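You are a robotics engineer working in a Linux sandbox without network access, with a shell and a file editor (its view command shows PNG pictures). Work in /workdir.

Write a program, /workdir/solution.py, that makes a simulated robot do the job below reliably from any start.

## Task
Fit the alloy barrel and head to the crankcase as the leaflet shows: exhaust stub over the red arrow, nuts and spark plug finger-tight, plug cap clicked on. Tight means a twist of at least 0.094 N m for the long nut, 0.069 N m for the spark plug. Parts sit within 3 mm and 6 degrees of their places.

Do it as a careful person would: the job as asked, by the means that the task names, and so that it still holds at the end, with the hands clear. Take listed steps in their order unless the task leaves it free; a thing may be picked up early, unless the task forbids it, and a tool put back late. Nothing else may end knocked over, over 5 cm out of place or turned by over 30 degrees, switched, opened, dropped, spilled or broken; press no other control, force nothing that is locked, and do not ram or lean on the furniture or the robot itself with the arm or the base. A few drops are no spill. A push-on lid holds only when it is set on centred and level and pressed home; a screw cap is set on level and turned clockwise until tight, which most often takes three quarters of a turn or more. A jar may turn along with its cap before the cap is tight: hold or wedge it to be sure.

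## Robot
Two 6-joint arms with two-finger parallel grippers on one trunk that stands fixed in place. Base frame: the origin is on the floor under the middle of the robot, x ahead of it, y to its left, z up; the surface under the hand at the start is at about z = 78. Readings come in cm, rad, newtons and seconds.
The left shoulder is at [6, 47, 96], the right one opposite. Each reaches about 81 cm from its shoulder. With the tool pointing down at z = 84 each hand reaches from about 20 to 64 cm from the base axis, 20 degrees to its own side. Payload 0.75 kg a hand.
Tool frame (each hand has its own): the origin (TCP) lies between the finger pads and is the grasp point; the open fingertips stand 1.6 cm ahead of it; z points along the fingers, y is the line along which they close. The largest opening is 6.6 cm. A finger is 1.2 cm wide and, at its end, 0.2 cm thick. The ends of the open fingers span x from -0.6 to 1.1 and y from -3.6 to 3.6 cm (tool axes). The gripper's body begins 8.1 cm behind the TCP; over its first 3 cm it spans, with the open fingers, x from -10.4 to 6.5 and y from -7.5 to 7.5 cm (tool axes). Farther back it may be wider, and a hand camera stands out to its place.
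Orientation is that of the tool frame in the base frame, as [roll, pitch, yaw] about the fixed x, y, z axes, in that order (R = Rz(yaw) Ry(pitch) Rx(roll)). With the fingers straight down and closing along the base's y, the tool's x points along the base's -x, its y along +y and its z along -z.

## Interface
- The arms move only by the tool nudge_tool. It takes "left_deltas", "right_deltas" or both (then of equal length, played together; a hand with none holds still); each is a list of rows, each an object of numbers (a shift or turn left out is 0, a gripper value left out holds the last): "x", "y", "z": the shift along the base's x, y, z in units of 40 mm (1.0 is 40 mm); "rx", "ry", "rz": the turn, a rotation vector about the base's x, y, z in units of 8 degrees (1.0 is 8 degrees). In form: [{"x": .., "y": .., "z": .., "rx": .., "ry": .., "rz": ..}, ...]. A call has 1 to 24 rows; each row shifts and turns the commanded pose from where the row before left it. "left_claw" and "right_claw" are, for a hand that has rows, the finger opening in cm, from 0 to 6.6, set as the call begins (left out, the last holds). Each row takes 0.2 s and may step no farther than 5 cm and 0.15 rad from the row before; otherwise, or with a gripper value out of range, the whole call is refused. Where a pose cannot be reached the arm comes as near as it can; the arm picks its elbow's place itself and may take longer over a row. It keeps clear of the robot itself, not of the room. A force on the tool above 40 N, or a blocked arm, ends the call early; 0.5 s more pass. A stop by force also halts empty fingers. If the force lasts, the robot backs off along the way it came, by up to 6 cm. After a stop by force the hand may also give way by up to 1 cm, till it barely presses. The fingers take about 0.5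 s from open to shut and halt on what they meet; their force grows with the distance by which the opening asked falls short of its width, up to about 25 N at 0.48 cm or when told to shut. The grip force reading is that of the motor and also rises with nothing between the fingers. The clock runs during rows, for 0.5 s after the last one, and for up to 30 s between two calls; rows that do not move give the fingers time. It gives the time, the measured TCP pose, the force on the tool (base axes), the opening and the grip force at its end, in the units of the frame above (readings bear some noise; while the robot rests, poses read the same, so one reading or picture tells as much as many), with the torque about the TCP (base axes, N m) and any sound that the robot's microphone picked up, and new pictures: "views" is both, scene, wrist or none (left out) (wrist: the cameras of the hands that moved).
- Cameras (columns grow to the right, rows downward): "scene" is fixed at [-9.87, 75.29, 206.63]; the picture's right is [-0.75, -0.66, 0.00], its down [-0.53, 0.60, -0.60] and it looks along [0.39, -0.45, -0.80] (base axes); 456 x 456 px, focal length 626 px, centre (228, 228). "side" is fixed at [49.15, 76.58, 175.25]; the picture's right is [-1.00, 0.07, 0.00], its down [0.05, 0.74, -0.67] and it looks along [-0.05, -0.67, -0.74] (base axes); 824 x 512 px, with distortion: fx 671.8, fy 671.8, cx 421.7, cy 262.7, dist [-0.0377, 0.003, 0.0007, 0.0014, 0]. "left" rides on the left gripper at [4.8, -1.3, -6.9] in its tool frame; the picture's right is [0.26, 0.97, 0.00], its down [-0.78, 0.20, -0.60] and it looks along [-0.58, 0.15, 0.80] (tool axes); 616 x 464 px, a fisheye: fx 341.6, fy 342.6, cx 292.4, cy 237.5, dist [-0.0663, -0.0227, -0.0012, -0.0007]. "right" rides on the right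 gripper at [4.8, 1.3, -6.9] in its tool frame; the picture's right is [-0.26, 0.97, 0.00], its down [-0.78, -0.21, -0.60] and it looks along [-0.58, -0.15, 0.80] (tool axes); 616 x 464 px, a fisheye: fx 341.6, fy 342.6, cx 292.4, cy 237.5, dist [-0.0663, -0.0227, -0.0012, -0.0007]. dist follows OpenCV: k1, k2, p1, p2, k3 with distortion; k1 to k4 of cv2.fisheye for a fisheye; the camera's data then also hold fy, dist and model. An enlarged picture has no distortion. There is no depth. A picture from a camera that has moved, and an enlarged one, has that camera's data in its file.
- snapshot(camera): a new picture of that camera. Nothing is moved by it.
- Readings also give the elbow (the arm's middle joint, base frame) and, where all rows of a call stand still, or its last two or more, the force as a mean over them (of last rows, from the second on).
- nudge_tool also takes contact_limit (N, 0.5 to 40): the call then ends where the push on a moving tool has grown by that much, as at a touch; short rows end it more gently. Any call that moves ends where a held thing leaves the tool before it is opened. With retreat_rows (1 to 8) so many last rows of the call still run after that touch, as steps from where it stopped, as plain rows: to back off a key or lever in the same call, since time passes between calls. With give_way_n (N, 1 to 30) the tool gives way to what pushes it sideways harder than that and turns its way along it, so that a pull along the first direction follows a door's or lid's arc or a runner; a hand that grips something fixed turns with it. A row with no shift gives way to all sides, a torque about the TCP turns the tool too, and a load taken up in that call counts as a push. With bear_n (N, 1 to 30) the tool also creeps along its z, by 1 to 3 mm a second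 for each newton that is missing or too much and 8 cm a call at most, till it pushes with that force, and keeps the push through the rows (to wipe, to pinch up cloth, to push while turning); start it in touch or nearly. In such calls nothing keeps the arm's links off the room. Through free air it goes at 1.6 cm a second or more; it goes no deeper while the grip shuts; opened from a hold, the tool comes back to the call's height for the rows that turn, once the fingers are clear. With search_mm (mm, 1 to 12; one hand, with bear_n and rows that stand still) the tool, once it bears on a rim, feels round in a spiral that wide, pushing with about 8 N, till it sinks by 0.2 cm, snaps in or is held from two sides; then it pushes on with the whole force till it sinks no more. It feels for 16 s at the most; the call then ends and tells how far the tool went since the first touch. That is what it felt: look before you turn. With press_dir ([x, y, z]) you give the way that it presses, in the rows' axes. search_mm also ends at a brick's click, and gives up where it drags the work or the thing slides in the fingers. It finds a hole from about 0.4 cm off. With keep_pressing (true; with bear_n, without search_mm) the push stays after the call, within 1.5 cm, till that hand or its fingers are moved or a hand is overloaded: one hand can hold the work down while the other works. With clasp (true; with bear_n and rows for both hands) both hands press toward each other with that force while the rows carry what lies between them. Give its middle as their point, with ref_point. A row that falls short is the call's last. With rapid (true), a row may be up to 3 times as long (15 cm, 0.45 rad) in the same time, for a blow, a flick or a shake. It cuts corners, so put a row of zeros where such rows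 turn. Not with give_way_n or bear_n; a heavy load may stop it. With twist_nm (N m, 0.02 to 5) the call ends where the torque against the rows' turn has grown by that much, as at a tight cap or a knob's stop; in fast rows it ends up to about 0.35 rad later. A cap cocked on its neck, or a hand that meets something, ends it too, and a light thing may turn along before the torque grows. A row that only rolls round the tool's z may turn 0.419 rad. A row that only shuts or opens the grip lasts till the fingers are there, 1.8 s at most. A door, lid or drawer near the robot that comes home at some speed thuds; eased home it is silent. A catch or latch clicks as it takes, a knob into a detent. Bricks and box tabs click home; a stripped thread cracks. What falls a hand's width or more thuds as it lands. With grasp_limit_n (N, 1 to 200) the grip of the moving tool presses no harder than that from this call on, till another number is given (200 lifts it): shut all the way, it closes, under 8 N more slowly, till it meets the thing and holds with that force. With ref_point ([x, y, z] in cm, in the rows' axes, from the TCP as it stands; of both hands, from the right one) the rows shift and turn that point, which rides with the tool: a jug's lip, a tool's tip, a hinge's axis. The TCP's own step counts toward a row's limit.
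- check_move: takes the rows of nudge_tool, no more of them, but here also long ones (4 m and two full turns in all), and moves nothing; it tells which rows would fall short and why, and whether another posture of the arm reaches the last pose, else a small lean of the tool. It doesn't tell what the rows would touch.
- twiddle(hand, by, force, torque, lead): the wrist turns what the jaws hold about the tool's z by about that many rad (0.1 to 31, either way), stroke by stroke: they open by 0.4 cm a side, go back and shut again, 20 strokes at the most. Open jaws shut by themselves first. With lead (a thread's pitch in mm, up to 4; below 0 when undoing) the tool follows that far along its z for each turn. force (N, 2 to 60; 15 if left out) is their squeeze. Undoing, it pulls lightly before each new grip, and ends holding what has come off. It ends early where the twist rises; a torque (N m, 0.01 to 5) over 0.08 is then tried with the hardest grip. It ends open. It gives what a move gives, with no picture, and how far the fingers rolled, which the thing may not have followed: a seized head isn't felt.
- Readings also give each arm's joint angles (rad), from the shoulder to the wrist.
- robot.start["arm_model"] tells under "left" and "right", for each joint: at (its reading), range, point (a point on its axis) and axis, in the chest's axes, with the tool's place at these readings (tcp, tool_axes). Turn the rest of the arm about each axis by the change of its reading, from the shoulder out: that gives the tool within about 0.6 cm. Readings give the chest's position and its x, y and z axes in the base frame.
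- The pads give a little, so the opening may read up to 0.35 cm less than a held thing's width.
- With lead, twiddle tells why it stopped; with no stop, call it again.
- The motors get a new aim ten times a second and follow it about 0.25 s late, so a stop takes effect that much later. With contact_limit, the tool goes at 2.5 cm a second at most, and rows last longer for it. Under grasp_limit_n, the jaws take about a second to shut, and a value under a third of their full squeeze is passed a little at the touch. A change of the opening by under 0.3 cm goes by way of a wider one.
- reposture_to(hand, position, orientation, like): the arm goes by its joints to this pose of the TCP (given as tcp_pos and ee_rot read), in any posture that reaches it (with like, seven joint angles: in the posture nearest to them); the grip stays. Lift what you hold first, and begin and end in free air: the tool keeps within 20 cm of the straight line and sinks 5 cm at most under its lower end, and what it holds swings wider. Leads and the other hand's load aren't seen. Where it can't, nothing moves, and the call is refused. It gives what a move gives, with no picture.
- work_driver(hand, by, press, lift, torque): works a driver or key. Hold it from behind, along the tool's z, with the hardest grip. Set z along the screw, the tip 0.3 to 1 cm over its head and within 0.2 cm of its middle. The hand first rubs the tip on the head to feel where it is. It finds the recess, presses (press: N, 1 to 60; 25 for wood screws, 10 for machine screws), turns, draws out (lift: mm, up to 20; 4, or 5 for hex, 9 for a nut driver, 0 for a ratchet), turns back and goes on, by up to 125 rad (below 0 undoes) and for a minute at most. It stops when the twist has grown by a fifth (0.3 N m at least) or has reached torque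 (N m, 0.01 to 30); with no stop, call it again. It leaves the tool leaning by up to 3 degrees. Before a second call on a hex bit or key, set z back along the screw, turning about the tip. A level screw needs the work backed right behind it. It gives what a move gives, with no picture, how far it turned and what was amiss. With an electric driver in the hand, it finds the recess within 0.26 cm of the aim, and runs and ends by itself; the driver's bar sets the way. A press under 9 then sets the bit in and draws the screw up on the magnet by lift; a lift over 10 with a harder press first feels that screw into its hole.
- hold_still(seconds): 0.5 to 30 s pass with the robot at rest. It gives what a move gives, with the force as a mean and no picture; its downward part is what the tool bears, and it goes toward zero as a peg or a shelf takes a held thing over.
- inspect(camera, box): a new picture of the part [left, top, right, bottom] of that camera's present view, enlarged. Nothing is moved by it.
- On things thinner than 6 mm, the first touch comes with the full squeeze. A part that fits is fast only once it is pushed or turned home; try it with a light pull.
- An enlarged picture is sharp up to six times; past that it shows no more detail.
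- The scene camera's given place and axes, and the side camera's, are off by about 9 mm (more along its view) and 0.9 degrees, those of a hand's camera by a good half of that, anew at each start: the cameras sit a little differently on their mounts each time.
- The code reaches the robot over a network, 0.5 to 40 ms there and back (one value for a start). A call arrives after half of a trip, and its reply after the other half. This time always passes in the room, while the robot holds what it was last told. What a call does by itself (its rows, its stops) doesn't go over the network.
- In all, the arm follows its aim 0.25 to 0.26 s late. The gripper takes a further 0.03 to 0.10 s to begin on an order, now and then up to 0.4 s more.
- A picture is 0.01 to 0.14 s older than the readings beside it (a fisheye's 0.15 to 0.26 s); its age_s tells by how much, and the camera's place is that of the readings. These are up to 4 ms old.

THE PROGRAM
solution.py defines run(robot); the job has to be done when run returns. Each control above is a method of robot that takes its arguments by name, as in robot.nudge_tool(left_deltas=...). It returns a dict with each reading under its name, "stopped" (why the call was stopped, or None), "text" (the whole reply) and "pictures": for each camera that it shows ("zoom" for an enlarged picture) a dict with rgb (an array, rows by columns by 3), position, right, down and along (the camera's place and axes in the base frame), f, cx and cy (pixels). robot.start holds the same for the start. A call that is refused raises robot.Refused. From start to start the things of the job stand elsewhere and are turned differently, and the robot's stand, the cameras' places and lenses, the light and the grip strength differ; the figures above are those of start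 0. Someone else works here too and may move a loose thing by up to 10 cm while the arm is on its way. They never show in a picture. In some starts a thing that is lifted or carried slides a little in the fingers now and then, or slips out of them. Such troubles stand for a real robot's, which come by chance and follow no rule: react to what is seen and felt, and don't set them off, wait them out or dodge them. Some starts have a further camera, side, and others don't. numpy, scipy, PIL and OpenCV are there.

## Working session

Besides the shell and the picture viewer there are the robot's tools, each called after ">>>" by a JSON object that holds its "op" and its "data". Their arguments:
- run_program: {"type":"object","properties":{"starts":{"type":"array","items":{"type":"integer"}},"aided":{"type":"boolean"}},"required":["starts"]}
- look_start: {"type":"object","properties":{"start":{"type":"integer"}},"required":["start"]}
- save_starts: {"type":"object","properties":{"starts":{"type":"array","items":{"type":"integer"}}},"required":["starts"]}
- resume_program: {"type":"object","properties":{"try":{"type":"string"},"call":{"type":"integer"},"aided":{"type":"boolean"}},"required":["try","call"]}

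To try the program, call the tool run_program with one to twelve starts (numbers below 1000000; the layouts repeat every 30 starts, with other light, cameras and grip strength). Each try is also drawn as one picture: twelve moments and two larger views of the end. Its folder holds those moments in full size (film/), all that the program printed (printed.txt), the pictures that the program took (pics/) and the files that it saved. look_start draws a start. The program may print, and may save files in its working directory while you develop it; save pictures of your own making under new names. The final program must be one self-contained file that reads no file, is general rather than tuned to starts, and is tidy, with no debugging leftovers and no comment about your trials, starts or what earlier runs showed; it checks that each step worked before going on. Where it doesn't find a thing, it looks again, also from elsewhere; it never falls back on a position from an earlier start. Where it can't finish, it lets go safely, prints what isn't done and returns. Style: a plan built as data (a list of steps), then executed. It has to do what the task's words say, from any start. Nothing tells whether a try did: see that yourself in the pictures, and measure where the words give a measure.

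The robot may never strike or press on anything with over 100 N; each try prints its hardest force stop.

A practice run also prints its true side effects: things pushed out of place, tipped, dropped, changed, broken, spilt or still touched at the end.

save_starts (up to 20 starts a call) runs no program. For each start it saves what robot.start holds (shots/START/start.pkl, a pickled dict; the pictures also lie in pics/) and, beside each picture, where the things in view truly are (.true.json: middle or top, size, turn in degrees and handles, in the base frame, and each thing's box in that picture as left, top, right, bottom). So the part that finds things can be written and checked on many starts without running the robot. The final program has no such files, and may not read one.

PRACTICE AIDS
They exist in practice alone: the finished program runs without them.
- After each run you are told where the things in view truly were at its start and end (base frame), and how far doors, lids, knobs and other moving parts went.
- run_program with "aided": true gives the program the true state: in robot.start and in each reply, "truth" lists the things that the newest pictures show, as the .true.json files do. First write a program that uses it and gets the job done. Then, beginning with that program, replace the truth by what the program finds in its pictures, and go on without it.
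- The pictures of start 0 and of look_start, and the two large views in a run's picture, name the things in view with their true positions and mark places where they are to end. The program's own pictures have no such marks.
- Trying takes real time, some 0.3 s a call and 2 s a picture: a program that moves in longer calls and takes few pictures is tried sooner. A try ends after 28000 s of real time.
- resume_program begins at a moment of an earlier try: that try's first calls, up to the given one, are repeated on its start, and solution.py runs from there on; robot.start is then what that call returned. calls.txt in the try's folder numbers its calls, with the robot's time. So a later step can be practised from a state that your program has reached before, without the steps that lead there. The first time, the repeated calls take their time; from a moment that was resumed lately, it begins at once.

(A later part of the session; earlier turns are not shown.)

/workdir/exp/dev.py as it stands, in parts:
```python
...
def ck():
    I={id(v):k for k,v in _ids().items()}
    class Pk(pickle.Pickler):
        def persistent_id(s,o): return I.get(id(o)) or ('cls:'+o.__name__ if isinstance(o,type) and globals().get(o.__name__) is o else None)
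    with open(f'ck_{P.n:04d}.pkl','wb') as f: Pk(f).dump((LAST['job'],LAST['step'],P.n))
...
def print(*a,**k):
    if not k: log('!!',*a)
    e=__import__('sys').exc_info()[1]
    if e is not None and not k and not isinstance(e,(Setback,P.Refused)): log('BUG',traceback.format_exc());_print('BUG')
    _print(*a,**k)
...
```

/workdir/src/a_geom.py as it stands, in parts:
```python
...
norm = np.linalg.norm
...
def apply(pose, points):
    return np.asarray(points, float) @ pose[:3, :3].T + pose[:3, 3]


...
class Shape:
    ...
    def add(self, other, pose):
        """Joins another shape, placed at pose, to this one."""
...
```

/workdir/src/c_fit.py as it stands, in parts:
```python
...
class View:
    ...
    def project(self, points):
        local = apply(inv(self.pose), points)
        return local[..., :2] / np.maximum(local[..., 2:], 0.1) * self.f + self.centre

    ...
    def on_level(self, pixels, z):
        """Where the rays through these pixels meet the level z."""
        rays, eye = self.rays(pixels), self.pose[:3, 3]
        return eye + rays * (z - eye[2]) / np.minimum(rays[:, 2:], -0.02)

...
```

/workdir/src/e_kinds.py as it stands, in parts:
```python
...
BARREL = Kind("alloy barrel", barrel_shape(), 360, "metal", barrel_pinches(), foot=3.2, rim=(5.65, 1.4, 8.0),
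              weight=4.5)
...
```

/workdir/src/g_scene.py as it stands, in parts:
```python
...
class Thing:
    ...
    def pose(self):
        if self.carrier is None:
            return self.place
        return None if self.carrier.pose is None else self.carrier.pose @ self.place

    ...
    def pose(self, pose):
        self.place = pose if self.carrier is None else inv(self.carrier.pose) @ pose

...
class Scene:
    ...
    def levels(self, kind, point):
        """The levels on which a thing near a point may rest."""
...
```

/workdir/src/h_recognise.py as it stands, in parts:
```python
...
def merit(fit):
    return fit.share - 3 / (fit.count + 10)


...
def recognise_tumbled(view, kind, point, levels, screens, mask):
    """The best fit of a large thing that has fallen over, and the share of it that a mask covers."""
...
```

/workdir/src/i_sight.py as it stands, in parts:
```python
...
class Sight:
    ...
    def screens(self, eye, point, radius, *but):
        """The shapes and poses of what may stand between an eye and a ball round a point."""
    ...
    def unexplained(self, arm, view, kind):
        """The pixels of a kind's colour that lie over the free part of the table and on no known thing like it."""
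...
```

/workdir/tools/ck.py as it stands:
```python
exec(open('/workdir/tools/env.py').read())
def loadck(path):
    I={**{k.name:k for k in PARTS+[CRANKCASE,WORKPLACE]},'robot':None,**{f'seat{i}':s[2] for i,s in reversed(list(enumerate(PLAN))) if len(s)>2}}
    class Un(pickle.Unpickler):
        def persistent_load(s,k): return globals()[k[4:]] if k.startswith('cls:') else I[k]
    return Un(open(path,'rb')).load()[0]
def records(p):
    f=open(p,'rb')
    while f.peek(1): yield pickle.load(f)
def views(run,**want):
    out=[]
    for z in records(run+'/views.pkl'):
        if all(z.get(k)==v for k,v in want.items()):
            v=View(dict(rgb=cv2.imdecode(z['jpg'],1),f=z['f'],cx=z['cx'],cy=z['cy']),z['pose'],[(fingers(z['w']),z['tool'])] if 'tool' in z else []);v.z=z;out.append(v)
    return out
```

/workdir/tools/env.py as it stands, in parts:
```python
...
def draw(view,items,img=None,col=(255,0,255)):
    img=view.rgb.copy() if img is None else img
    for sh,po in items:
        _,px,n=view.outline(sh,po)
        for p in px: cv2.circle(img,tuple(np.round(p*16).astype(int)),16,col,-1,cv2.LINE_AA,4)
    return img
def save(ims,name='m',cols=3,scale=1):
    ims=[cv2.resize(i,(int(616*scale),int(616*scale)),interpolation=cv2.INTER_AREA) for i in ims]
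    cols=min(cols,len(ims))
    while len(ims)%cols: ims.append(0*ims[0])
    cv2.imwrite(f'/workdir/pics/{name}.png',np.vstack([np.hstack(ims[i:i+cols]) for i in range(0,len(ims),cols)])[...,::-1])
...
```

```bash
cd /workdir; export OMP_NUM_THREADS=1 OPENBLAS_NUM_THREADS=1; cat tools/env.py; cat exp/dev.py | head -120
```

```text
import sys,pickle,glob,json,time
for _f in sorted(glob.glob('/workdir/src/*.py')): exec(compile(open(_f).read(),_f,'exec'))
np.set_printoptions(suppress=True,linewidth=190,precision=2)
def campose(z): return frame(z['position'],z['along'],z['right'])
def draw(view,items,img=None,col=(255,0,255)):
    img=view.rgb.copy() if img is None else img
    for sh,po in items:
        _,px,n=view.outline(sh,po)
        for p in px: cv2.circle(img,tuple(np.round(p*16).astype(int)),16,col,-1,cv2.LINE_AA,4)
    return img
def save(ims,name='m',cols=3,scale=1):
    ims=[cv2.resize(i,(int(616*scale),int(616*scale)),interpolation=cv2.INTER_AREA) for i in ims]
    cols=min(cols,len(ims))
    while len(ims)%cols: ims.append(0*ims[0])
    cv2.imwrite(f'/workdir/pics/{name}.png',np.vstack([np.hstack(ims[i:i+cols]) for i in range(0,len(ims),cols)])[...,::-1])
def plot(panels,name='p',W=1400,H=150):
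    out=[]
    for title,curves in panels:
        im=np.full((H,W,3),255,np.uint8);xs=np.concatenate([c[0] for c in curves]);ys=np.concatenate([c[1] for c in curves])
        x0,x1,y0,y1=xs.min(),xs.max(),ys.min(),ys.max()+1e-9
        for (x,y),col in zip(curves,[(200,0,0),(0,0,220),(0,150,0),(0,0,0)]):
            P=np.c_[(np.array(x)-x0)/(x1-x0)*(W-20)+10,H-8-(np.array(y)-y0)/(y1-y0)*(H-16)].astype(np.int32)
            cv2.polylines(im,[P],False,col,1,cv2.LINE_AA)
            for p in P: cv2.circle(im,tuple(map(int,p)),2,col,-1)
        cv2.putText(im,f'{title} [{y0:.2f},{y1:.2f}]',(5,14),0,.45,(0,0,0),1);im[-1]=128;out.append(im)
    cv2.imwrite(f'/workdir/pics/{name}.png',np.vstack(out))
import inspect as _i
from scipy.spatial import cKDTree
def bundle(fn,groups,fixed=(),iters=8,sig0=4,**init):
    """groups: list of [views,pose,prior]; fn(view,**par)"""
    par={k:v.default for k,v in list(_i.signature(fn).parameters.items())[1:]};par.update(init)
    names=[k for k in par if k not in fixed];n=len(names);means=[g[1].copy() for g in groups];N=n+6*len(groups)
    for it in range(iters):
        sig=max(.9,sig0*.7**it);H=np.zeros((N,N));H[:n,:n]=30*np.eye(n);g0=np.zeros(N);rows=[]
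        for i,(views,po,prior) in enumerate(groups):
            sl=slice(n+6*i,n+6*i+6);H[sl,sl]=prior;g0[sl]=-prior@six_of(inv(means[i])@po)
            for v in views:
                pts,px,nr=v.outline(fn(v,**par),po)
                if len(pts)<5: continue
                J=np.zeros((len(pts),N));J[:,sl]=edge_rates(v,po,pts,nr)
                for j,k in enumerate(names):
                    p2,px2,_=v.outline(fn(v,**{**par,k:par[k]+1e-6}),po)
                    if len(p2)!=len(pts):
                        d,ix=cKDTree(p2).query(pts);px2=np.where(d[:,None]<1e-4,px2[ix],px)
                    J[:,j]=((px2-px)*nr).sum(1)/1e-6
                o,s=v.edges_near(px,nr,int(2.5*sig+2));rows.append((J,o,s))
        J,o,s=map(np.concatenate,zip(*rows));x=np.zeros(N)
        for _ in range(8):
            m=s*np.exp(-.5*((o-(J@x)[:,None])/sig)**2);m/=m.sum(1,keepdims=True)+.1
            A=J.T@(J*m.sum(1,keepdims=True))/sig**2+H;x=np.linalg.solve(A,J.T@(m*o).sum(1)/sig**2+g0)
        for j,k in enumerate(names): par[k]+=x[j]
        for i,g in enumerate(groups): g[1]=g[1]@pose_of(x[n+6*i:n+6*i+6])
    sd=np.sqrt(np.diag(np.linalg.inv(A)))
    print(fn.__name__,', '.join(f'{k}={par[k]:.3f}'+(f'(±{sd[j]:.2f})' if sd[j]>.015 else '') for j,k in enumerate(names)),'match',m.sum(1).mean().round(2))
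    return par,np.array([six_of(inv(a)@g[1]) for a,g in zip(means,groups)])*[1,1,1,57.3,57.3,57.3]
RUNS=['/workdir/runs/010_start121']+sorted(glob.glob('/workdir/runs/011_start*'))
def load(run):
    D=pickle.load(open(run+'/log.pkl','rb'));A={}
    for side,(sh,mount,err) in D['arms'].items():
        a=Arm.__new__(Arm);a.side=side;a.outward=1 if side=='left' else -1;a.shoulder,a.mount,a.errors=sh,mount,err;A[side]=a
    D['A']=A
    T={t['name']:t for t in D['truth']};n=[k for k in D['marks'] if not T[k].get('tilt')]
    P=np.array([D['marks'][k][0][:2,3] for k in n]);Q=np.array([T[k]['centre'][:2] for k in n]);p,q=P-P.mean(0),Q-Q.mean(0)
    yaw=np.arctan2((p[:,0]*q[:,1]-p[:,1]*q[:,0]).sum(),(p*q).sum());D['G']=flat(*Q.mean(0),0,yaw)@shift(*-P.mean(0),0)
    return D
def viewof(D,z,true=True):
    a=D['A'][z['hand']];T=(D['G'] if true else np.eye(4))@a.tool(z['q']);return View(z,T@a.eye(),[(fingers(z['w']),T)])
import pickle,os,time,glob,traceback
np.set_printoptions(suppress=True,linewidth=200,precision=2)
class Proxy:
    def __init__(s,r): s.r=r;s.n=0;s.start=r.start;s.Refused=r.Refused;s.truth=r.start.get('truth',[]);s.t=r.start['t']
    def __getattr__(s,k):
        def f(**a):
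            if time.time()-T0>LIMIT+300: raise RuntimeError('time')
            s.n+=1
            try: o=getattr(s.r,k)(**a)
            except s.Refused as e: log('  REFUSED',k,e);raise
            s.t=o.get('t',s.t)
            if o.get('truth') and k=='inspect': s.truth=o['truth']
            tx=[l for l in o['text'].split('\n') if l and not l.startswith(('left_','right_','t:','chest','truth','stops so'))] if k not in('inspect','snapshot') else []
            if (o.get('stopped') and 'torque grew' not in o['stopped']) or k not in('nudge_tool','inspect','snapshot','reposture_to') or any('joints allow' not in l and 'stopped' not in l for l in tx): log(' ',k,{x:y for x,y in a.items() if 'deltas' not in x},'|'.join(l for l in tx if 'joints allow' not in l)[:600])
            return o
        return f
LOGF=open('log.txt','w')
def log(*a): print(f'[{P.n} {P.t:.0f}s]',*a,file=LOGF,flush=True)
def pp(kind,T): return f'{apply(T,kind.middle)} y{yaw_of(T)/DEG:.1f} t{tilt_of(T)/DEG:.1f}'
def tru(kind,T):
    c=[t for t in P.truth if t['name']==kind.name]
    if not c: return ''
    t=min(c,key=lambda t:norm(t['centre']-apply(T,kind.middle)));return f"| true {t['centre']} y{t.get('yaw')} t{t.get('tilt')} z{t.get('foot_top_z')}"
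def keep(view,items,tag,**more):
    img=view.rgb.copy()
    for sh,po in items:
        for p in view.outline(sh,po)[1]: cv2.circle(img,tuple(np.round(p*16).astype(int)),16,(255,0,255),-1,cv2.LINE_AA,4)
    cv2.putText(img,f'{P.n} {tag}',(5,22),0,.7,(255,255,0),2);cv2.imwrite(f'o_{P.n:04d}.jpg',img[...,::-1])
    pickle.dump((dict(n=P.n,jpg=cv2.imencode('.jpg',view.rgb,[cv2.IMWRITE_JPEG_QUALITY,97,cv2.IMWRITE_JPEG_SAMPLING_FACTOR,cv2.IMWRITE_JPEG_SAMPLING_FACTOR_444])[1],f=view.f,cx=view.centre[0]+.5,cy=view.centre[1]+.5,pose=view.pose,tag=tag,fit=[po for _,po in items],truth=P.truth,**more)),VIEWS);VIEWS.flush()
VIEWS=open('views.pkl','wb');LAST={}
def patch(cls,name):
    old=getattr(cls,name)
    def deco(f): setattr(cls,name,lambda *a,**k:f(old,*a,**k))
    return deco
_refit=refit
def refit(*a,**k):
    LAST['kind']=a[1];LAST['screens']=a[5];LAST['fit']=_refit(*a,**k);return LAST['fit']
@patch(Sight,'refit')
def _(old,s,arm,thing,poses,*a,**k):
    v,f=old(s,arm,thing,poses,*a,**k)
    if v is None: log('   refit',thing.kind.name,'out of view');return v,f
    g=LAST['fit'];held=arm.held is thing;K=thing.kind;R=arm.tool()[:3,:3] if held else np.eye(3)
    keep(v,[(LAST['kind'].shape,g.pose)],f'{K.name} {merit(g):.2f}',kind=K.name,tool=arm.tool(),w=arm.opening,held=held,start=poses[0])
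    log('   grip' if held else '   refit',arm.side[0],K.name,f'm{merit(g):.2f} n{g.count}','' if f else 'BAD','d',(apply(g.pose,K.middle)-apply(poses[0],K.middle))@R,(turn_of(g.pose@inv(poses[0]))@R/DEG).round(1),pp(K,g.pose),tru(K,g.pose),f'w{arm.opening}' if held else '')
    return v,f
@patch(Sight,'convinces')
def _(old,s,arm,v,K,g):
    r=old(s,arm,v,K,g);keep(v,[(K.shape,g.pose)],f'? {K.name} {merit(g):.2f} {r}',kind=K.name,tool=arm.tool(),w=arm.opening,wood=s.woods[arm]);log('   examine',arm.side[0],K.name,f'm{merit(g):.2f} n{g.count}',r,pp(K,g.pose),tru(K,g.pose));return r
@patch(Sight,'identify')
def _(old,s,arm,v,missing,*a):
    keep(v,[],'sweep',tool=arm.tool(),w=arm.opening,wood=s.woods[arm],board=s.scene.board.pose);log('  sweep',arm.side[0],v.on_level(v.size/2,79.2)[0],[t.kind.name for t in missing]);return old(s,arm,v,missing,*a)
@patch(Hands,'approach')
def _(old,s,arm,thing,pinch):
    ck();log(' PICK',arm.side,thing.kind.name,pp(thing.kind,thing.pose),f'lean {180-tilt_of(thing.pose@pinch.pose)/DEG:.0f} use {pinch.use} cost {pinch.cost:.1f}');return old(s,arm,thing,pinch)
@patch(Hands,'release')
def _(old,s,arm,*a):
    log(' RELEASE',arm.held.kind.name,pp(arm.held.kind,arm.tool()@arm.grip),'w',arm.opening,'F',arm.force);return old(s,arm,*a)
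@patch(Arm,'settle')
def _(old,s,pose,within=.06,point=(0,0,0),*a,**k):
    n=P.n;r=old(s,pose,within,point,*a,**k);log('   settle',r,P.n-n,apply(s.tool(),point)-apply(pose,point),(turn_of(s.tool()@inv(pose))/DEG).round(1));return r
@patch(Arm,'sink')
def _(old,s,*a,**k):
    T=s.tool();r=old(s,*a,**k);log('   sink left',round(r,2),'moved',(s.tool()-T)[:3,3],(turn_of(s.tool()@inv(T))/DEG).round(1),'F',s.force);return r
@patch(Job,'insert')
def _(old,s,seat,*a):
    ck();log(' INSERT',seat.kind.name);return old(s,seat,*a)
@patch(Sight,'sight_fingers')
def _(old,s,arm):
    r=old(s,arm);log('   fingers',arm.side,r,arm.errors[9:12],arm.errors[12:]/DEG);return r
@patch(Arm,'roll')
def _(old,s,by,*a,**k):
    q=s.q[5];m=s.torque[2];r=old(s,by,*a,**k)
    if by>0 or r: log(f'   roll {q:.2f}>{s.q[5]:.2f}','STOP' if r else '','lag',round(s.lead()[5]*1000),'Mz',f'{m}/{s.torque[2]}','w',s.opening,'tip',round(apply(inv(LAST['job'].scene.engine.pose)@s.tool(),EZ*TIP)[2],2))
    return r
@patch(Arm,'anchor')
def _(old,s):
    q,was=s.q,s.adrift;old(s)
    if was and (s.adrift or np.abs(s.q-q).max()>.012): log('   anchor',s.side,s.adrift,((s.q-q)*1000).round())
@patch(Sight,'find_stub')
def _(old,s,b):
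    y=yaw_of(b.pose);old(s,b);log('   stub',round(wrap(yaw_of(b.pose)-y)/DEG),pp(BARREL,b.pose),tru(BARREL,b.pose))
@patch(Sight,'find_board')
def _(old,s):
    old(s);t=[t for t in P.truth if 'board' in t['name']];log('   BOARD',s.scene.board.pose[:2,3],round(yaw_of(s.scene.board.pose)/DEG,1),t and (t[0]['centre'],t[0]['yaw']+90))
def _ids(): return {**{k.name:k for k in PARTS+[CRANKCASE,WORKPLACE]},'robot':P,**{f'seat{i}':s[2] for i,s in reversed(list(enumerate(PLAN))) if len(s)>2}}
def ck():
    I={id(v):k for k,v in _ids().items()}
    class Pk(pickle.Pickler):
        def persistent_id(s,o): return I.get(id(o)) or ('cls:'+o.__name__ if isinstance(o,type) and globals().get(o.__name__) is o else None)
    with open(f'ck_{P.n:04d}.pkl','wb') as f: Pk(f).dump((LAST['job'],LAST['step'],P.n))
def begin(robot):
    global P
    P=Proxy(robot)
    if robot.start['t']>0:
        I=_ids()
        class Un(pickle.Unpickler):
            def persistent_load(s,k): return globals()[k[4:]] if k.startswith('cls:') else I[k]
        job,step,P.n=Un(open(open('/workdir/resume.txt').read().strip(),'rb')).load()
        if os.path.exists('/workdir/fix.py'): exec(open('/workdir/fix.py').read(),globals(),dict(job=job))
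        for a in job.scene.arms:
            q=a.q
            if 'left_tcp_pos' in robot.start: a.take(robot.start);log('resumed',a.side,(a.q-q)*1000)
    else: job,step=Job(P),0
    for a in job.scene.arms: a.lens={**a.lens,'rgb':a.lens['rgb'][:,:,:0]}
    LAST.update(job=job,step=step);return job,step
def end(): log('cpu',round(time.process_time()))
_print=print
def print(*a,**k):
    if not k: log('!!',*a)
    e=__import__('sys').exc_info()[1]
    if e is not None and not k and not isinstance(e,(Setback,P.Refused)): log('BUG',traceback.format_exc());_print('BUG')
    _print(*a,**k)
@patch(Job,'recover')
def _(old,s):
    ck();log(' RECOVER');return old(s)
def steps(job,first,last,recover=False):
    for i in range(first,last):
        LAST['step']=i;ck();log('STEP',i,PLAN[i][0],'cpu',round(time.process_time()))
        if recover and i==first: job.attempt('recover',Job.recover)
        if not job.attempt(*PLAN[i]): _print('FAILED',i,PLAN[i][0]);return False
```

```bash
cd /workdir; cat src/c_fit.py; cat src/g_scene.py
```

```text
# ---------------------------------------------------------------- fitting shapes to pictures

class View:
    """An undistorted picture, its camera's pose, and the things that may hide others in it."""

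    def __init__(self, picture, pose, screens=()):
        self.rgb = picture["rgb"]
        self.f = picture["f"]
        self.centre = np.array([picture["cx"], picture["cy"]]) - 0.5
        self.size = np.array(self.rgb.shape[1::-1])
        self.pose = pose
        self.screens = list(screens)
        self.tones = cv2.GaussianBlur(100 * np.log(self.rgb.astype(np.float32) + 40), (0, 0), 0.9)
        self._slopes = {}

    def project(self, points):
        local = apply(inv(self.pose), points)
        return local[..., :2] / np.maximum(local[..., 2:], 0.1) * self.f + self.centre

    def rays(self, pixels):
        return unit(at_height((np.atleast_2d(pixels) - self.centre) / self.f, 1)) @ self.pose[:3, :3].T

    def on_level(self, pixels, z):
        """Where the rays through these pixels meet the level z."""
        rays, eye = self.rays(pixels), self.pose[:3, 3]
        return eye + rays * (z - eye[2]) / np.minimum(rays[:, 2:], -0.02)

    def shows(self, points, screens=()):
        pixels = self.project(points)
        shown = ((pixels > 3) & (pixels < self.size - 4)).all(axis=1)
        for shape, pose in self.screens + list(screens):
            if shown.any():
                back = inv(pose)
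                shown[shown] = ~shape.hides(apply(back, points[shown]),
                                            apply(back, self.pose[:3, 3]), grow=0.06)
        return shown

    def outline(self, shape, pose, screens=()):
        """The shape's visible edge points (own frame), their pixels and the edges' normals."""
        points, tangents = shape.outline(apply(inv(pose), self.pose[:3, 3]))
        shown = self.shows(apply(pose, points), screens)
        points, tangents = points[shown], tangents[shown]
        pixels = self.project(apply(pose, points))
        along = unit(self.project(apply(pose, points + 0.01 * tangents)) - pixels)
        return points, pixels, along[:, ::-1] * [-1, 1]

    def sample(self, image, pixels):
        return cv2.remap(image, pixels.astype(np.float32), None, cv2.INTER_LINEAR,
                         borderMode=cv2.BORDER_REPLICATE)

    def edges_near(self, pixels, normals, reach):
        """Offsets along the normals, and strengths (0 to 1), of the picture's edges nearby."""
        steps = np.arange(-reach - 2, reach + 3)
        comb = pixels[:, None] + steps[:, None] * normals[:, None]
        side = normals[:, None, ::-1] * [-1.5, 1.5]
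        tones = sum(self.sample(self.tones, comb + k * side) for k in (-1, 0, 1)) / 3
        slope = norm(tones[:, 2:] - tones[:, :-2], axis=2) / 2
        before, here, after = slope[:, :-2], slope[:, 1:-1], slope[:, 2:]
        peak = (here > before) & (here >= after) & (here > 1.2)
        offsets = steps[2:-2] + 0.5 * (after - before) / np.maximum(2 * here - before - after, 1e-6)
        return np.where(peak, offsets, 0), peak * here ** 2 / (here ** 2 + 25)

    def slopes(self, scale):
        """For eight directions, how clear an edge across that direction each pixel shows."""
        if scale not in self._slopes:
            small = cv2.resize(self.tones, None, fx=1 / scale, fy=1 / scale,
                               interpolation=cv2.INTER_AREA)
            gx, gy = (cv2.Sobel(small, -1, *d) / 8 for d in ((1, 0), (0, 1)))
            xx, xy, yy = (gx * gx).sum(axis=2), (gx * gy).sum(axis=2), (gy * gy).sum(axis=2)
            power = xx + yy + 1e-6
            angles = np.arange(8, dtype=np.float32)[:, None, None] * np.float32(np.pi / 4)
            agree = (np.cos(angles) * (xx - yy) + np.sin(angles) * 2 * xy) / power
            self._slopes[scale] = (np.maximum(agree, 0) ** 2 - 0.2) * power / (power + 20) / 0.8
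        return self._slopes[scale]

    def best_shift(self, pixels, normals, reach, scale):
        """The shift, within reach pixels, that lays an outline best on edges, and its score."""
        slopes, r = self.slopes(scale), int(np.ceil(reach / scale))
        slopes = np.pad(slopes, ((0, 0), (r, r + 1), (r, r + 1)))
        cells = np.round((pixels + 0.5) / scale - 0.5).astype(int)
        bins = np.round(np.arctan2(normals[:, 1], normals[:, 0]) * 8 / np.pi).astype(int) % 8
        total = np.zeros((2 * r + 1, 2 * r + 1), np.float32)
        for (x, y), k in zip(cells, bins):
            total += slopes[k, y:y + 2 * r + 1, x:x + 2 * r + 1]
        _, score, _, where = cv2.minMaxLoc(total)
        return (np.array(where) - r) * scale, score / max(len(cells), 1)


class Fit:
    """A fitted pose, its information matrix (own frame), and how many edge points agree."""

    def __init__(self, pose, information=None, share=0.0, count=0):
        self.pose, self.information, self.share, self.count = pose, information, share, count


def doubt(pose, place, tilt, yaw=None, height=None, about=(0, 0, 0)):
    """Information matrix (own frame) of a pose known this well (cm, degrees) at one of its points."""
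    spread = np.r_[place, place, place if height is None else height,
                   np.array([tilt, tilt, tilt if yaw is None else yaw]) * DEG]
    to_base = np.kron(np.eye(2), pose[:3, :3])
    to_base[:3, 3:] = pose[:3, :3] @ np.cross(np.eye(3), about).T
    return to_base.T @ np.diag(spread ** -2.0) @ to_base


def slide_onto(view, shape, pose, reach, grain=0.15, level=False, screens=()):
    """Moves a pose across the view, by up to reach cm, to where its outline meets most edges."""
    points, pixels, normals = view.outline(shape, pose, screens)
    if len(points) < 12:
        return pose, 0.0
    middle = apply(pose, points.mean(axis=0))
    per_cm = view.f / max(apply(inv(view.pose), middle)[2], 1)
    step, score = view.best_shift(pixels, normals, min(reach * per_cm, 300),
                                  int(np.clip(round(grain * per_cm), 1, 12)))
    if level:
        moved = view.on_level(view.project(middle) + step, middle[2])[0] - middle
    else:
        moved = view.pose[:3, :2] @ step / per_cm
    return shift(moved) @ pose, score


def edge_rates(view, pose, points, normals):
    """How far (pixels) each edge point moves along its normal with each of the pose's freedoms."""
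    relative = inv(view.pose) @ pose
    local = apply(relative, points)
    depth = local[:, 2:]
    rate = np.c_[normals, -(normals * local[:, :2] / depth).sum(axis=1)] * view.f / depth
    rate = rate @ relative[:3, :3]
    return np.c_[rate, np.cross(points, rate)]


def fit_shape(views, shape, pose, prior, reach=0.3, screens=(), mean=None):
    """Refines a pose, at most reach cm off, till the shape's outline lies on the pictures' edges."""
    mean = pose if mean is None else mean
    fit = Fit(pose)
    for width in (reach, reach / 2, reach / 4, reach / 8, 0):
        rates, offsets, strengths, sigmas = [], [], [], []
        for view in views:
            points, pixels, normals = view.outline(shape, pose, screens)
            if len(points) < 8:
                continue
            rate = edge_rates(view, pose, points, normals)
            sigma = np.clip(max(width / 2, 0.015) * np.median(norm(rate[:, :3], axis=1)), 0.8, 20)
            offset, strength = view.edges_near(pixels, normals, int(2.5 * sigma + 2))
            best = np.argsort(-strength, axis=1)[:, :5]
            rates.append(rate)
            offsets.append(np.take_along_axis(offset, best, axis=1))
            strengths.append(np.take_along_axis(strength, best, axis=1))
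            sigmas.append(np.full((len(points), 1), sigma))
        if not rates:
            return Fit(pose)
        rate, offset, strength, sigma = map(np.concatenate, (rates, offsets, strengths, sigmas))
        step, drift = np.zeros(6), six_of(inv(mean) @ pose)
        for _ in range(6):
            near = np.exp(-0.5 * ((offset - (rate @ step)[:, None]) / sigma) ** 2)
            match = strength * near
            match /= match.sum(axis=1, keepdims=True) + 0.1
            information = rate.T @ (rate * match.sum(axis=1, keepdims=True) / sigma ** 2)
            pull = rate.T @ (match * offset / sigma ** 2).sum(axis=1)
            step = np.linalg.solve(information + prior, pull - prior @ drift)
        pose = pose @ pose_of(step)
        agree = ((near > 0.3) & (strength > 0.12)).any(axis=1)
        fit = Fit(pose, information, agree.mean(), agree.sum())
    return fit
# ---------------------------------------------------------------- the scene, and ways through it

TRANSIT = 2.0           # room kept on the way from one place to another
SAFE_HEIGHT = 102.0     # what the hand keeps above while the scene is unknown


class Thing:
    """A thing of the job. Its pose is None while unknown, and follows that of its carrier."""

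    def __init__(self, kind, pose=None):
        self.kind = kind
        self.carrier = None     # what it is mounted on
        self.place = pose       # its pose on the carrier, or else in the base frame
        self.last = None        # where it was before it went missing
        self.seat = None        # the seat that it is meant for
        self.misses = []        # the tool's poses in failed tries to take it

    @property
    def pose(self):
        if self.carrier is None:
            return self.place
        return None if self.carrier.pose is None else self.carrier.pose @ self.place

    @pose.setter
    def pose(self, pose):
        self.place = pose if self.carrier is None else inv(self.carrier.pose) @ pose

    def rest_on(self, carrier):
        pose, self.carrier = self.pose, carrier
        self.pose = pose

    def middle(self):
        return apply(self.pose, self.kind.middle)

    def lose(self):
        if self.pose is not None:
            self.last, self.carrier, self.place = self.middle(), None, None


class Scene:
    """Where things are, and how an arm gets about between them."""

    def __init__(self, arms):
        self.arms = arms
        self.board, self.engine = Thing(WORKPLACE), Thing(CRANKCASE)
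        self.parts = [Thing(kind) for kind in PARTS]
        self.surveyed = False
        self.chance = np.random.default_rng(0)

    def standing(self, *but):
        """The known things that are in no hand, but for these."""
        skip = list(but) + [arm.held for arm in self.arms]
        return [thing for thing in [self.board, self.engine] + self.parts
                if thing.pose is not None and thing not in skip]

    def mounted(self):
        return [part for part in self.parts if part.carrier is not None]

    def assembly(self, thing, riders):
        """A thing with others that are on it, as one kind of thing, which fits less exactly."""
        shape = Shape(1.0).add(thing.kind.shape, np.eye(4))
        for rider in riders:
            shape.add(rider.kind.shape, inv(thing.pose) @ rider.pose)
        kind = Kind(thing.kind.name, shape)
        kind.fair = 0.5
        return kind

    def on_board(self, points):
        """Points in the board's frame."""
        return apply(inv(self.board.pose), points)

    def pegs(self):
        """The corners of the pegs and blocks that stand on the board."""
        return apply(self.board.pose, np.concatenate(FIXTURES.solids[:len(PEGS + RISERS)]))

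    def nearest_arms(self, point):
        return sorted(self.arms, key=lambda arm: norm(point - arm.shoulder) + 5 * arm.outward)

    def inside_board(self, point):
        """How far a point lies inside the board's rim; negative beside it."""
        return (BOARD_HALF - np.abs(self.on_board(point)[:2])).min()

    def engine_tops(self, kind):
        """The levels high up on the engine on which a thing may come to lie."""
        tops = [apply(part.pose, 2 * part.kind.middle)[2] for part in self.mounted() if part.kind.weight]
        return [self.engine.pose[2, 3] + (STUD_TOP if kind.radius > 2 else 19.0)] + tops[-1:]

    def levels(self, kind, point):
        """The levels on which a thing near a point may rest."""
        if self.board.pose is None:
            return [BOARD_TOP]
        if point[2] > BOARD_TOP + DECK + 1:
            return self.engine_tops(kind)
        inside = self.inside_board(point)
        levels = [BOARD_TOP] * int(inside > -kind.size) + [TABLE] * int(inside < 2.5 - kind.foot)
        if self.engine.pose is not None and norm((point - self.engine.middle())[:2]) < 11:
            levels.append(BOARD_TOP + PLATE_TOP)
        return levels + [BOARD_TOP + RISER_HEIGHT] * int(kind in GASKETS)

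    def settled(self, kind, pose):
        """The exact pose of a thing that rests flat at about this pose; the same pose if it leans."""
        middle, up = apply(pose, kind.middle), pose[:3, 2]
        raised = norm(self.on_board(middle)[:2] - RISERS, axis=1).min() < 5
        for rest, level in itertools.product(kind.rests, (TABLE, BOARD_TOP, BOARD_TOP + RISER_HEIGHT * raised)):
            height = level + apply(rest, kind.middle)[2]
            if abs(middle[2] - height) < 0.3 and abs(tilt_of(pose) - tilt_of(rest)) * kind.radius < 0.15:
                yaw = math.atan2(up[0], -up[1]) if tilt_of(rest) > 1 else yaw_of(pose)
                return flat(*middle[:2], level, yaw) @ rest
        return pose

    def clearance(self, arm, q, opening=None, load=None, things=None):
        """The least gap between the things and an arm with its load (points in the tool's frame)."""
        links = [arm.stand() @ pose for pose in link_poses(q + arm.errors[:6])]
        balls = hand_balls(round(arm.opening if opening is None else opening, 1), arm.outward)
        if load is not None:
            balls = np.r_[balls, at_height(load, 0)]
        forearm = np.linspace(links[2][:3, 3], links[3][:3, 3], 10)
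        points = np.r_[apply(links[-1], balls[:, :3]), forearm]
        radii = np.r_[balls[:, 3], np.full(len(forearm), 4.0)]
        least = 2 * TRANSIT if self.surveyed else (points[:, 2] - radii).min() - SAFE_HEIGHT
        for thing in self.standing() if things is None else things:
            local = apply(inv(thing.pose), points)
            near = norm(local - thing.kind.middle, axis=1) - radii < thing.kind.size + least + 0.3
            if near.any():
                least = min(least, (thing.kind.bulk.gap(local[near]) - radii[near]).min())
        return least

    def might_fit(self, arm, tools, openings, things):
        """A quick test of which tool poses leave the hand clear of the things."""
        balls = np.array([hand_balls(round(opening, 1), arm.outward)[:70] for opening in openings]).reshape(-1, 70, 4)
        points = (balls[..., :3] @ tools[:, :3, :3].transpose(0, 2, 1) + tools[:, None, :3, 3]).reshape(-1, 3)
        radii, hit = balls[..., 3].ravel(), np.zeros(len(points), bool)
        for thing in things:
            local = apply(inv(thing.pose), points)
            near = norm(local - thing.kind.middle, axis=1) - radii < thing.kind.size + 1
            hit[near] |= thing.kind.bulk.gap(local[near]) < radii[near]
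        return ~hit.reshape(-1, 70).any(axis=1)

    def reach(self, arm, pose, rise, opening, things, load=None):
        """The joint angles for a pose that the tool can come straight down to from rise higher."""
        q, above = arm.solve(pose), arm.solve(shift(0, 0, rise) @ pose)
        if q is None or above is None or np.abs(q - above).max() > 1:
            return None
        if self.clearance(arm, q, opening, None, things) < 0.0:
            return None
        path = arm.line(pose, shift(0, 0, rise) @ pose)
        free = path and all(self.clearance(arm, step, opening, load, things) > 0.15 for step in path)
        return q if free else None

    def home(self, arm):
        return arm.solve(arm.leaning([30, 34 * arm.outward, 113], 5 * DEG))

    def waypoints(self, arm, goal):
        """Postures by way of which an arm might get to a goal: raised, drawn in, swung aside, at random,
        and with the hand tucked in to spare the shoulder."""
        nodes = [arm.q, goal]
        for q in np.linspace(arm.q, goal, 4):
            nodes += [q + [0, -up, 0, 0, up, 0] for up in (0.07, 0.15, 0.27, 0.42, 0.6)]
            nodes += [q + [0, -up - 0.2, 0.35, 0, up - 0.15, 0] for up in (0.0, 0.2)]
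            nodes.append(np.r_[q[0], self.home(arm)[1:5], q[5]])
            nodes += list(q + self.chance.normal([0, -0.25, 0, 0, 0.1, 0], 0.2, (4, 6)))
        for q, aside, up in itertools.product((arm.q, goal), (-0.1, 0.1), (0.04, 0.3)):
            nodes.append(q + [aside, -up, 0.05, 0, up - 0.05, 0])
        if arm.burden(arm.q) > HEAVY:
            swing, shoulder, elbow, *wrist = arm.q
            for aside in (0, 0.15, -0.15, -0.3, -0.5, -0.7):
                nodes.append([swing + aside, shoulder, elbow, *wrist])
                nodes += [[swing + aside, shoulder - up, elbow + down + up, 0, HIGHEST[4], wrist[2]]
                          for up, down in ((0, -0.2), (0, 0), (0, 0.2), (0.2, -0.1), (0.4, -0.1))]
        return np.r_[nodes[:2], np.clip(nodes[2:], np.minimum(LOWEST, arm.q), HIGHEST)]

    def way(self, arm, goal, room):
        """A short way to a posture that soon gains this room, keeps a load over the table and does
        not raise a heavily laden shoulder; None if there is none."""
        load, nodes = arm.load(), self.waypoints(arm, goal)
        places = np.array([arm.tool(q)[:3, 3] for q in nodes])
        levers = np.array([50, 50, 40, 20, 20, 10])
        ends = [(q, self.clearance(arm, q, load=load) - 0.15) for q in nodes[:2]]

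        def needed(q):
            return min([room] + [gap + 0.025 * room ** 2 * norm((q - end) * levers) for end, gap in ends])

        @functools.lru_cache(None)
        def free(i, j):
            steps = np.linspace(nodes[i], nodes[j], int(norm((nodes[i] - nodes[j]) * levers) / 1.5) + 2)
            return all(self.clearance(arm, q, load=load) >= needed(q) for q in self.chance.permutation(steps))

        costs = norm(places - places[:, None], axis=2) + 4 * norm(nodes - nodes[:, None], axis=2) + 2
        if arm.held:
            costs[:, self.on_board(places)[:, 0] < -BOARD_HALF[0]] += 100
            excess = np.maximum([arm.burden(q) - HEAVY for q in nodes], 0)
            costs += 400 * np.maximum(nodes[:, 1:2] - nodes[:, 1], 0) * np.maximum.outer(excess, excess) ** 2
        while True:
            lengths, before = dijkstra(costs, indices=0, return_predecessors=True)
            if not np.isfinite(lengths[1]):
                return None
            way = [1]
            while way[0] != 0:
                way.insert(0, before[way[0]])
            blocked = next((edge for edge in zip(way, way[1:]) if not free(*edge)), None)
            if blocked is None:
                return nodes[way[1:]]
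            costs[blocked] = costs[blocked[::-1]] = np.inf

    def route(self, arm, goal):
        for room in (TRANSIT, 0.7 * TRANSIT, 0.4 * TRANSIT, 0.15 * TRANSIT):
            way = self.way(arm, goal, room)
            if way is not None:
                return way
        raise Setback(f"the {arm.side} arm finds no free way")

    def back_off(self, arm):
        """Raises a hand till it is clear of everything, with its load."""
        for _ in range(8):
            if self.clearance(arm, arm.q, load=arm.load()) > 0.6:
                break
            arm.hoist(2.0)

    def travel(self, arm, goal):
        arm.anchor()
        arm.follow(self.route(arm, goal), 12.0 if arm.held else 16.0)

    def park(self, arm):
        if np.abs(arm.q - self.home(arm)).max() > 0.2:
            self.travel(arm, self.home(arm))

    def go(self, arm, goal):
        """Takes an arm to a posture, once the other one is out of the way."""
        if goal is None:
            raise Setback(f"the {arm.side} arm cannot reach far enough")
        for other in self.arms:
            if other is not arm:
                self.park(other)
        self.travel(arm, goal)
```

```bash
cd /workdir; export OMP_NUM_THREADS=1 OPENBLAS_NUM_THREADS=1; cat > /tmp/t1.py <<'E'
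exec(open('tools/ck.py').read())
R='runs/058_start669';job=loadck(R+'/ck_0411.pkl');s=job.scene;S=job.sight;arm=job.right
th=[p for p in s.parts if p.kind is BARREL][0]
C=np.array([50.3,-36.4,83.4]);ims=[];seen=set()
for v in views(R,kind='alloy barrel'):
    n=v.z['n']
    if n<200 or n in seen or norm(v.project(C)-308)>260: continue
    seen.add(n)
    if len(seen)>9: break
    p=v.on_level(v.size/2,84)[0];m=S.unexplained(arm,v,BARREL);t=time.time()
    f,c=recognise_tumbled(v,BARREL,p,s.levels(BARREL,p),S.screens(v.pose[:3,3],p,BARREL.size,th),m)
    print(n,p,round(merit(f),2),f.count,round(c,2),apply(f.pose,BARREL.middle),f.pose[:3,2],-f.pose[:3,1],round(time.time()-t,1))
    im=v.rgb.copy();im[m,1]=200;ims.append(draw(v,[(BARREL.shape,f.pose)],im))
save(ims,'m',3,.8)
E
python3 /tmp/t1.py
```

```text
211 [ 51.62 -38.57  84.  ] 0.32 132 0.37 [ 50.49 -36.8   82.59] [ 0.07 -1.   -0.06] [ 0.91  0.09 -0.4 ] 4.8
218 [ 47.55 -38.37  84.  ] 0.42 193 0.35 [ 50.02 -38.73  82.91] [-0.15 -0.61  0.78] [ 0.99 -0.04  0.16] 4.9
249 [ 43.85 -46.08  84.  ] 0.33 110 0.15 [ 46.98 -45.39  83.07] [ 0.07 -0.2  -0.98] [ 0.44  0.88 -0.15] 5.0
278 [ 48.52 -39.43  84.  ] 0.36 207 0.33 [ 48.87 -38.53  82.6 ] [-0.01  0.99  0.16] [ 0.45 -0.14  0.88] 4.9
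281 [ 46.9 -35.5  84. ] 0.46 245 0.46 [ 50.48 -37.38  82.63] [0.14 0.98 0.13] [-0.23 -0.1   0.97] 8.3
288 [ 47.86 -38.72  84.  ] 0.72 289 0.36 [ 50.1  -39.96  81.8 ] [-0.24 -0.78  0.58] [ 0.01 -0.6  -0.8 ] 5.0
300 [ 52.49 -38.11  84.  ] 0.33 118 0.31 [ 50.33 -37.06  83.29] [0.04 0.9  0.44] [ 1.   -0.07  0.06] 4.7
312 [ 53.97 -44.39  84.  ] 0.51 254 0.44 [ 56.04 -43.95  80.04] [-0.25 -0.73  0.64] [ 0.08 -0.67 -0.74] 5.1
321 [ 51.82 -40.87  84.  ] 0.77 158 0.51 [ 49.87 -38.49  83.83] [ 0.18  0.98 -0.09] [ 0.17 -0.12 -0.98] 5.0
```

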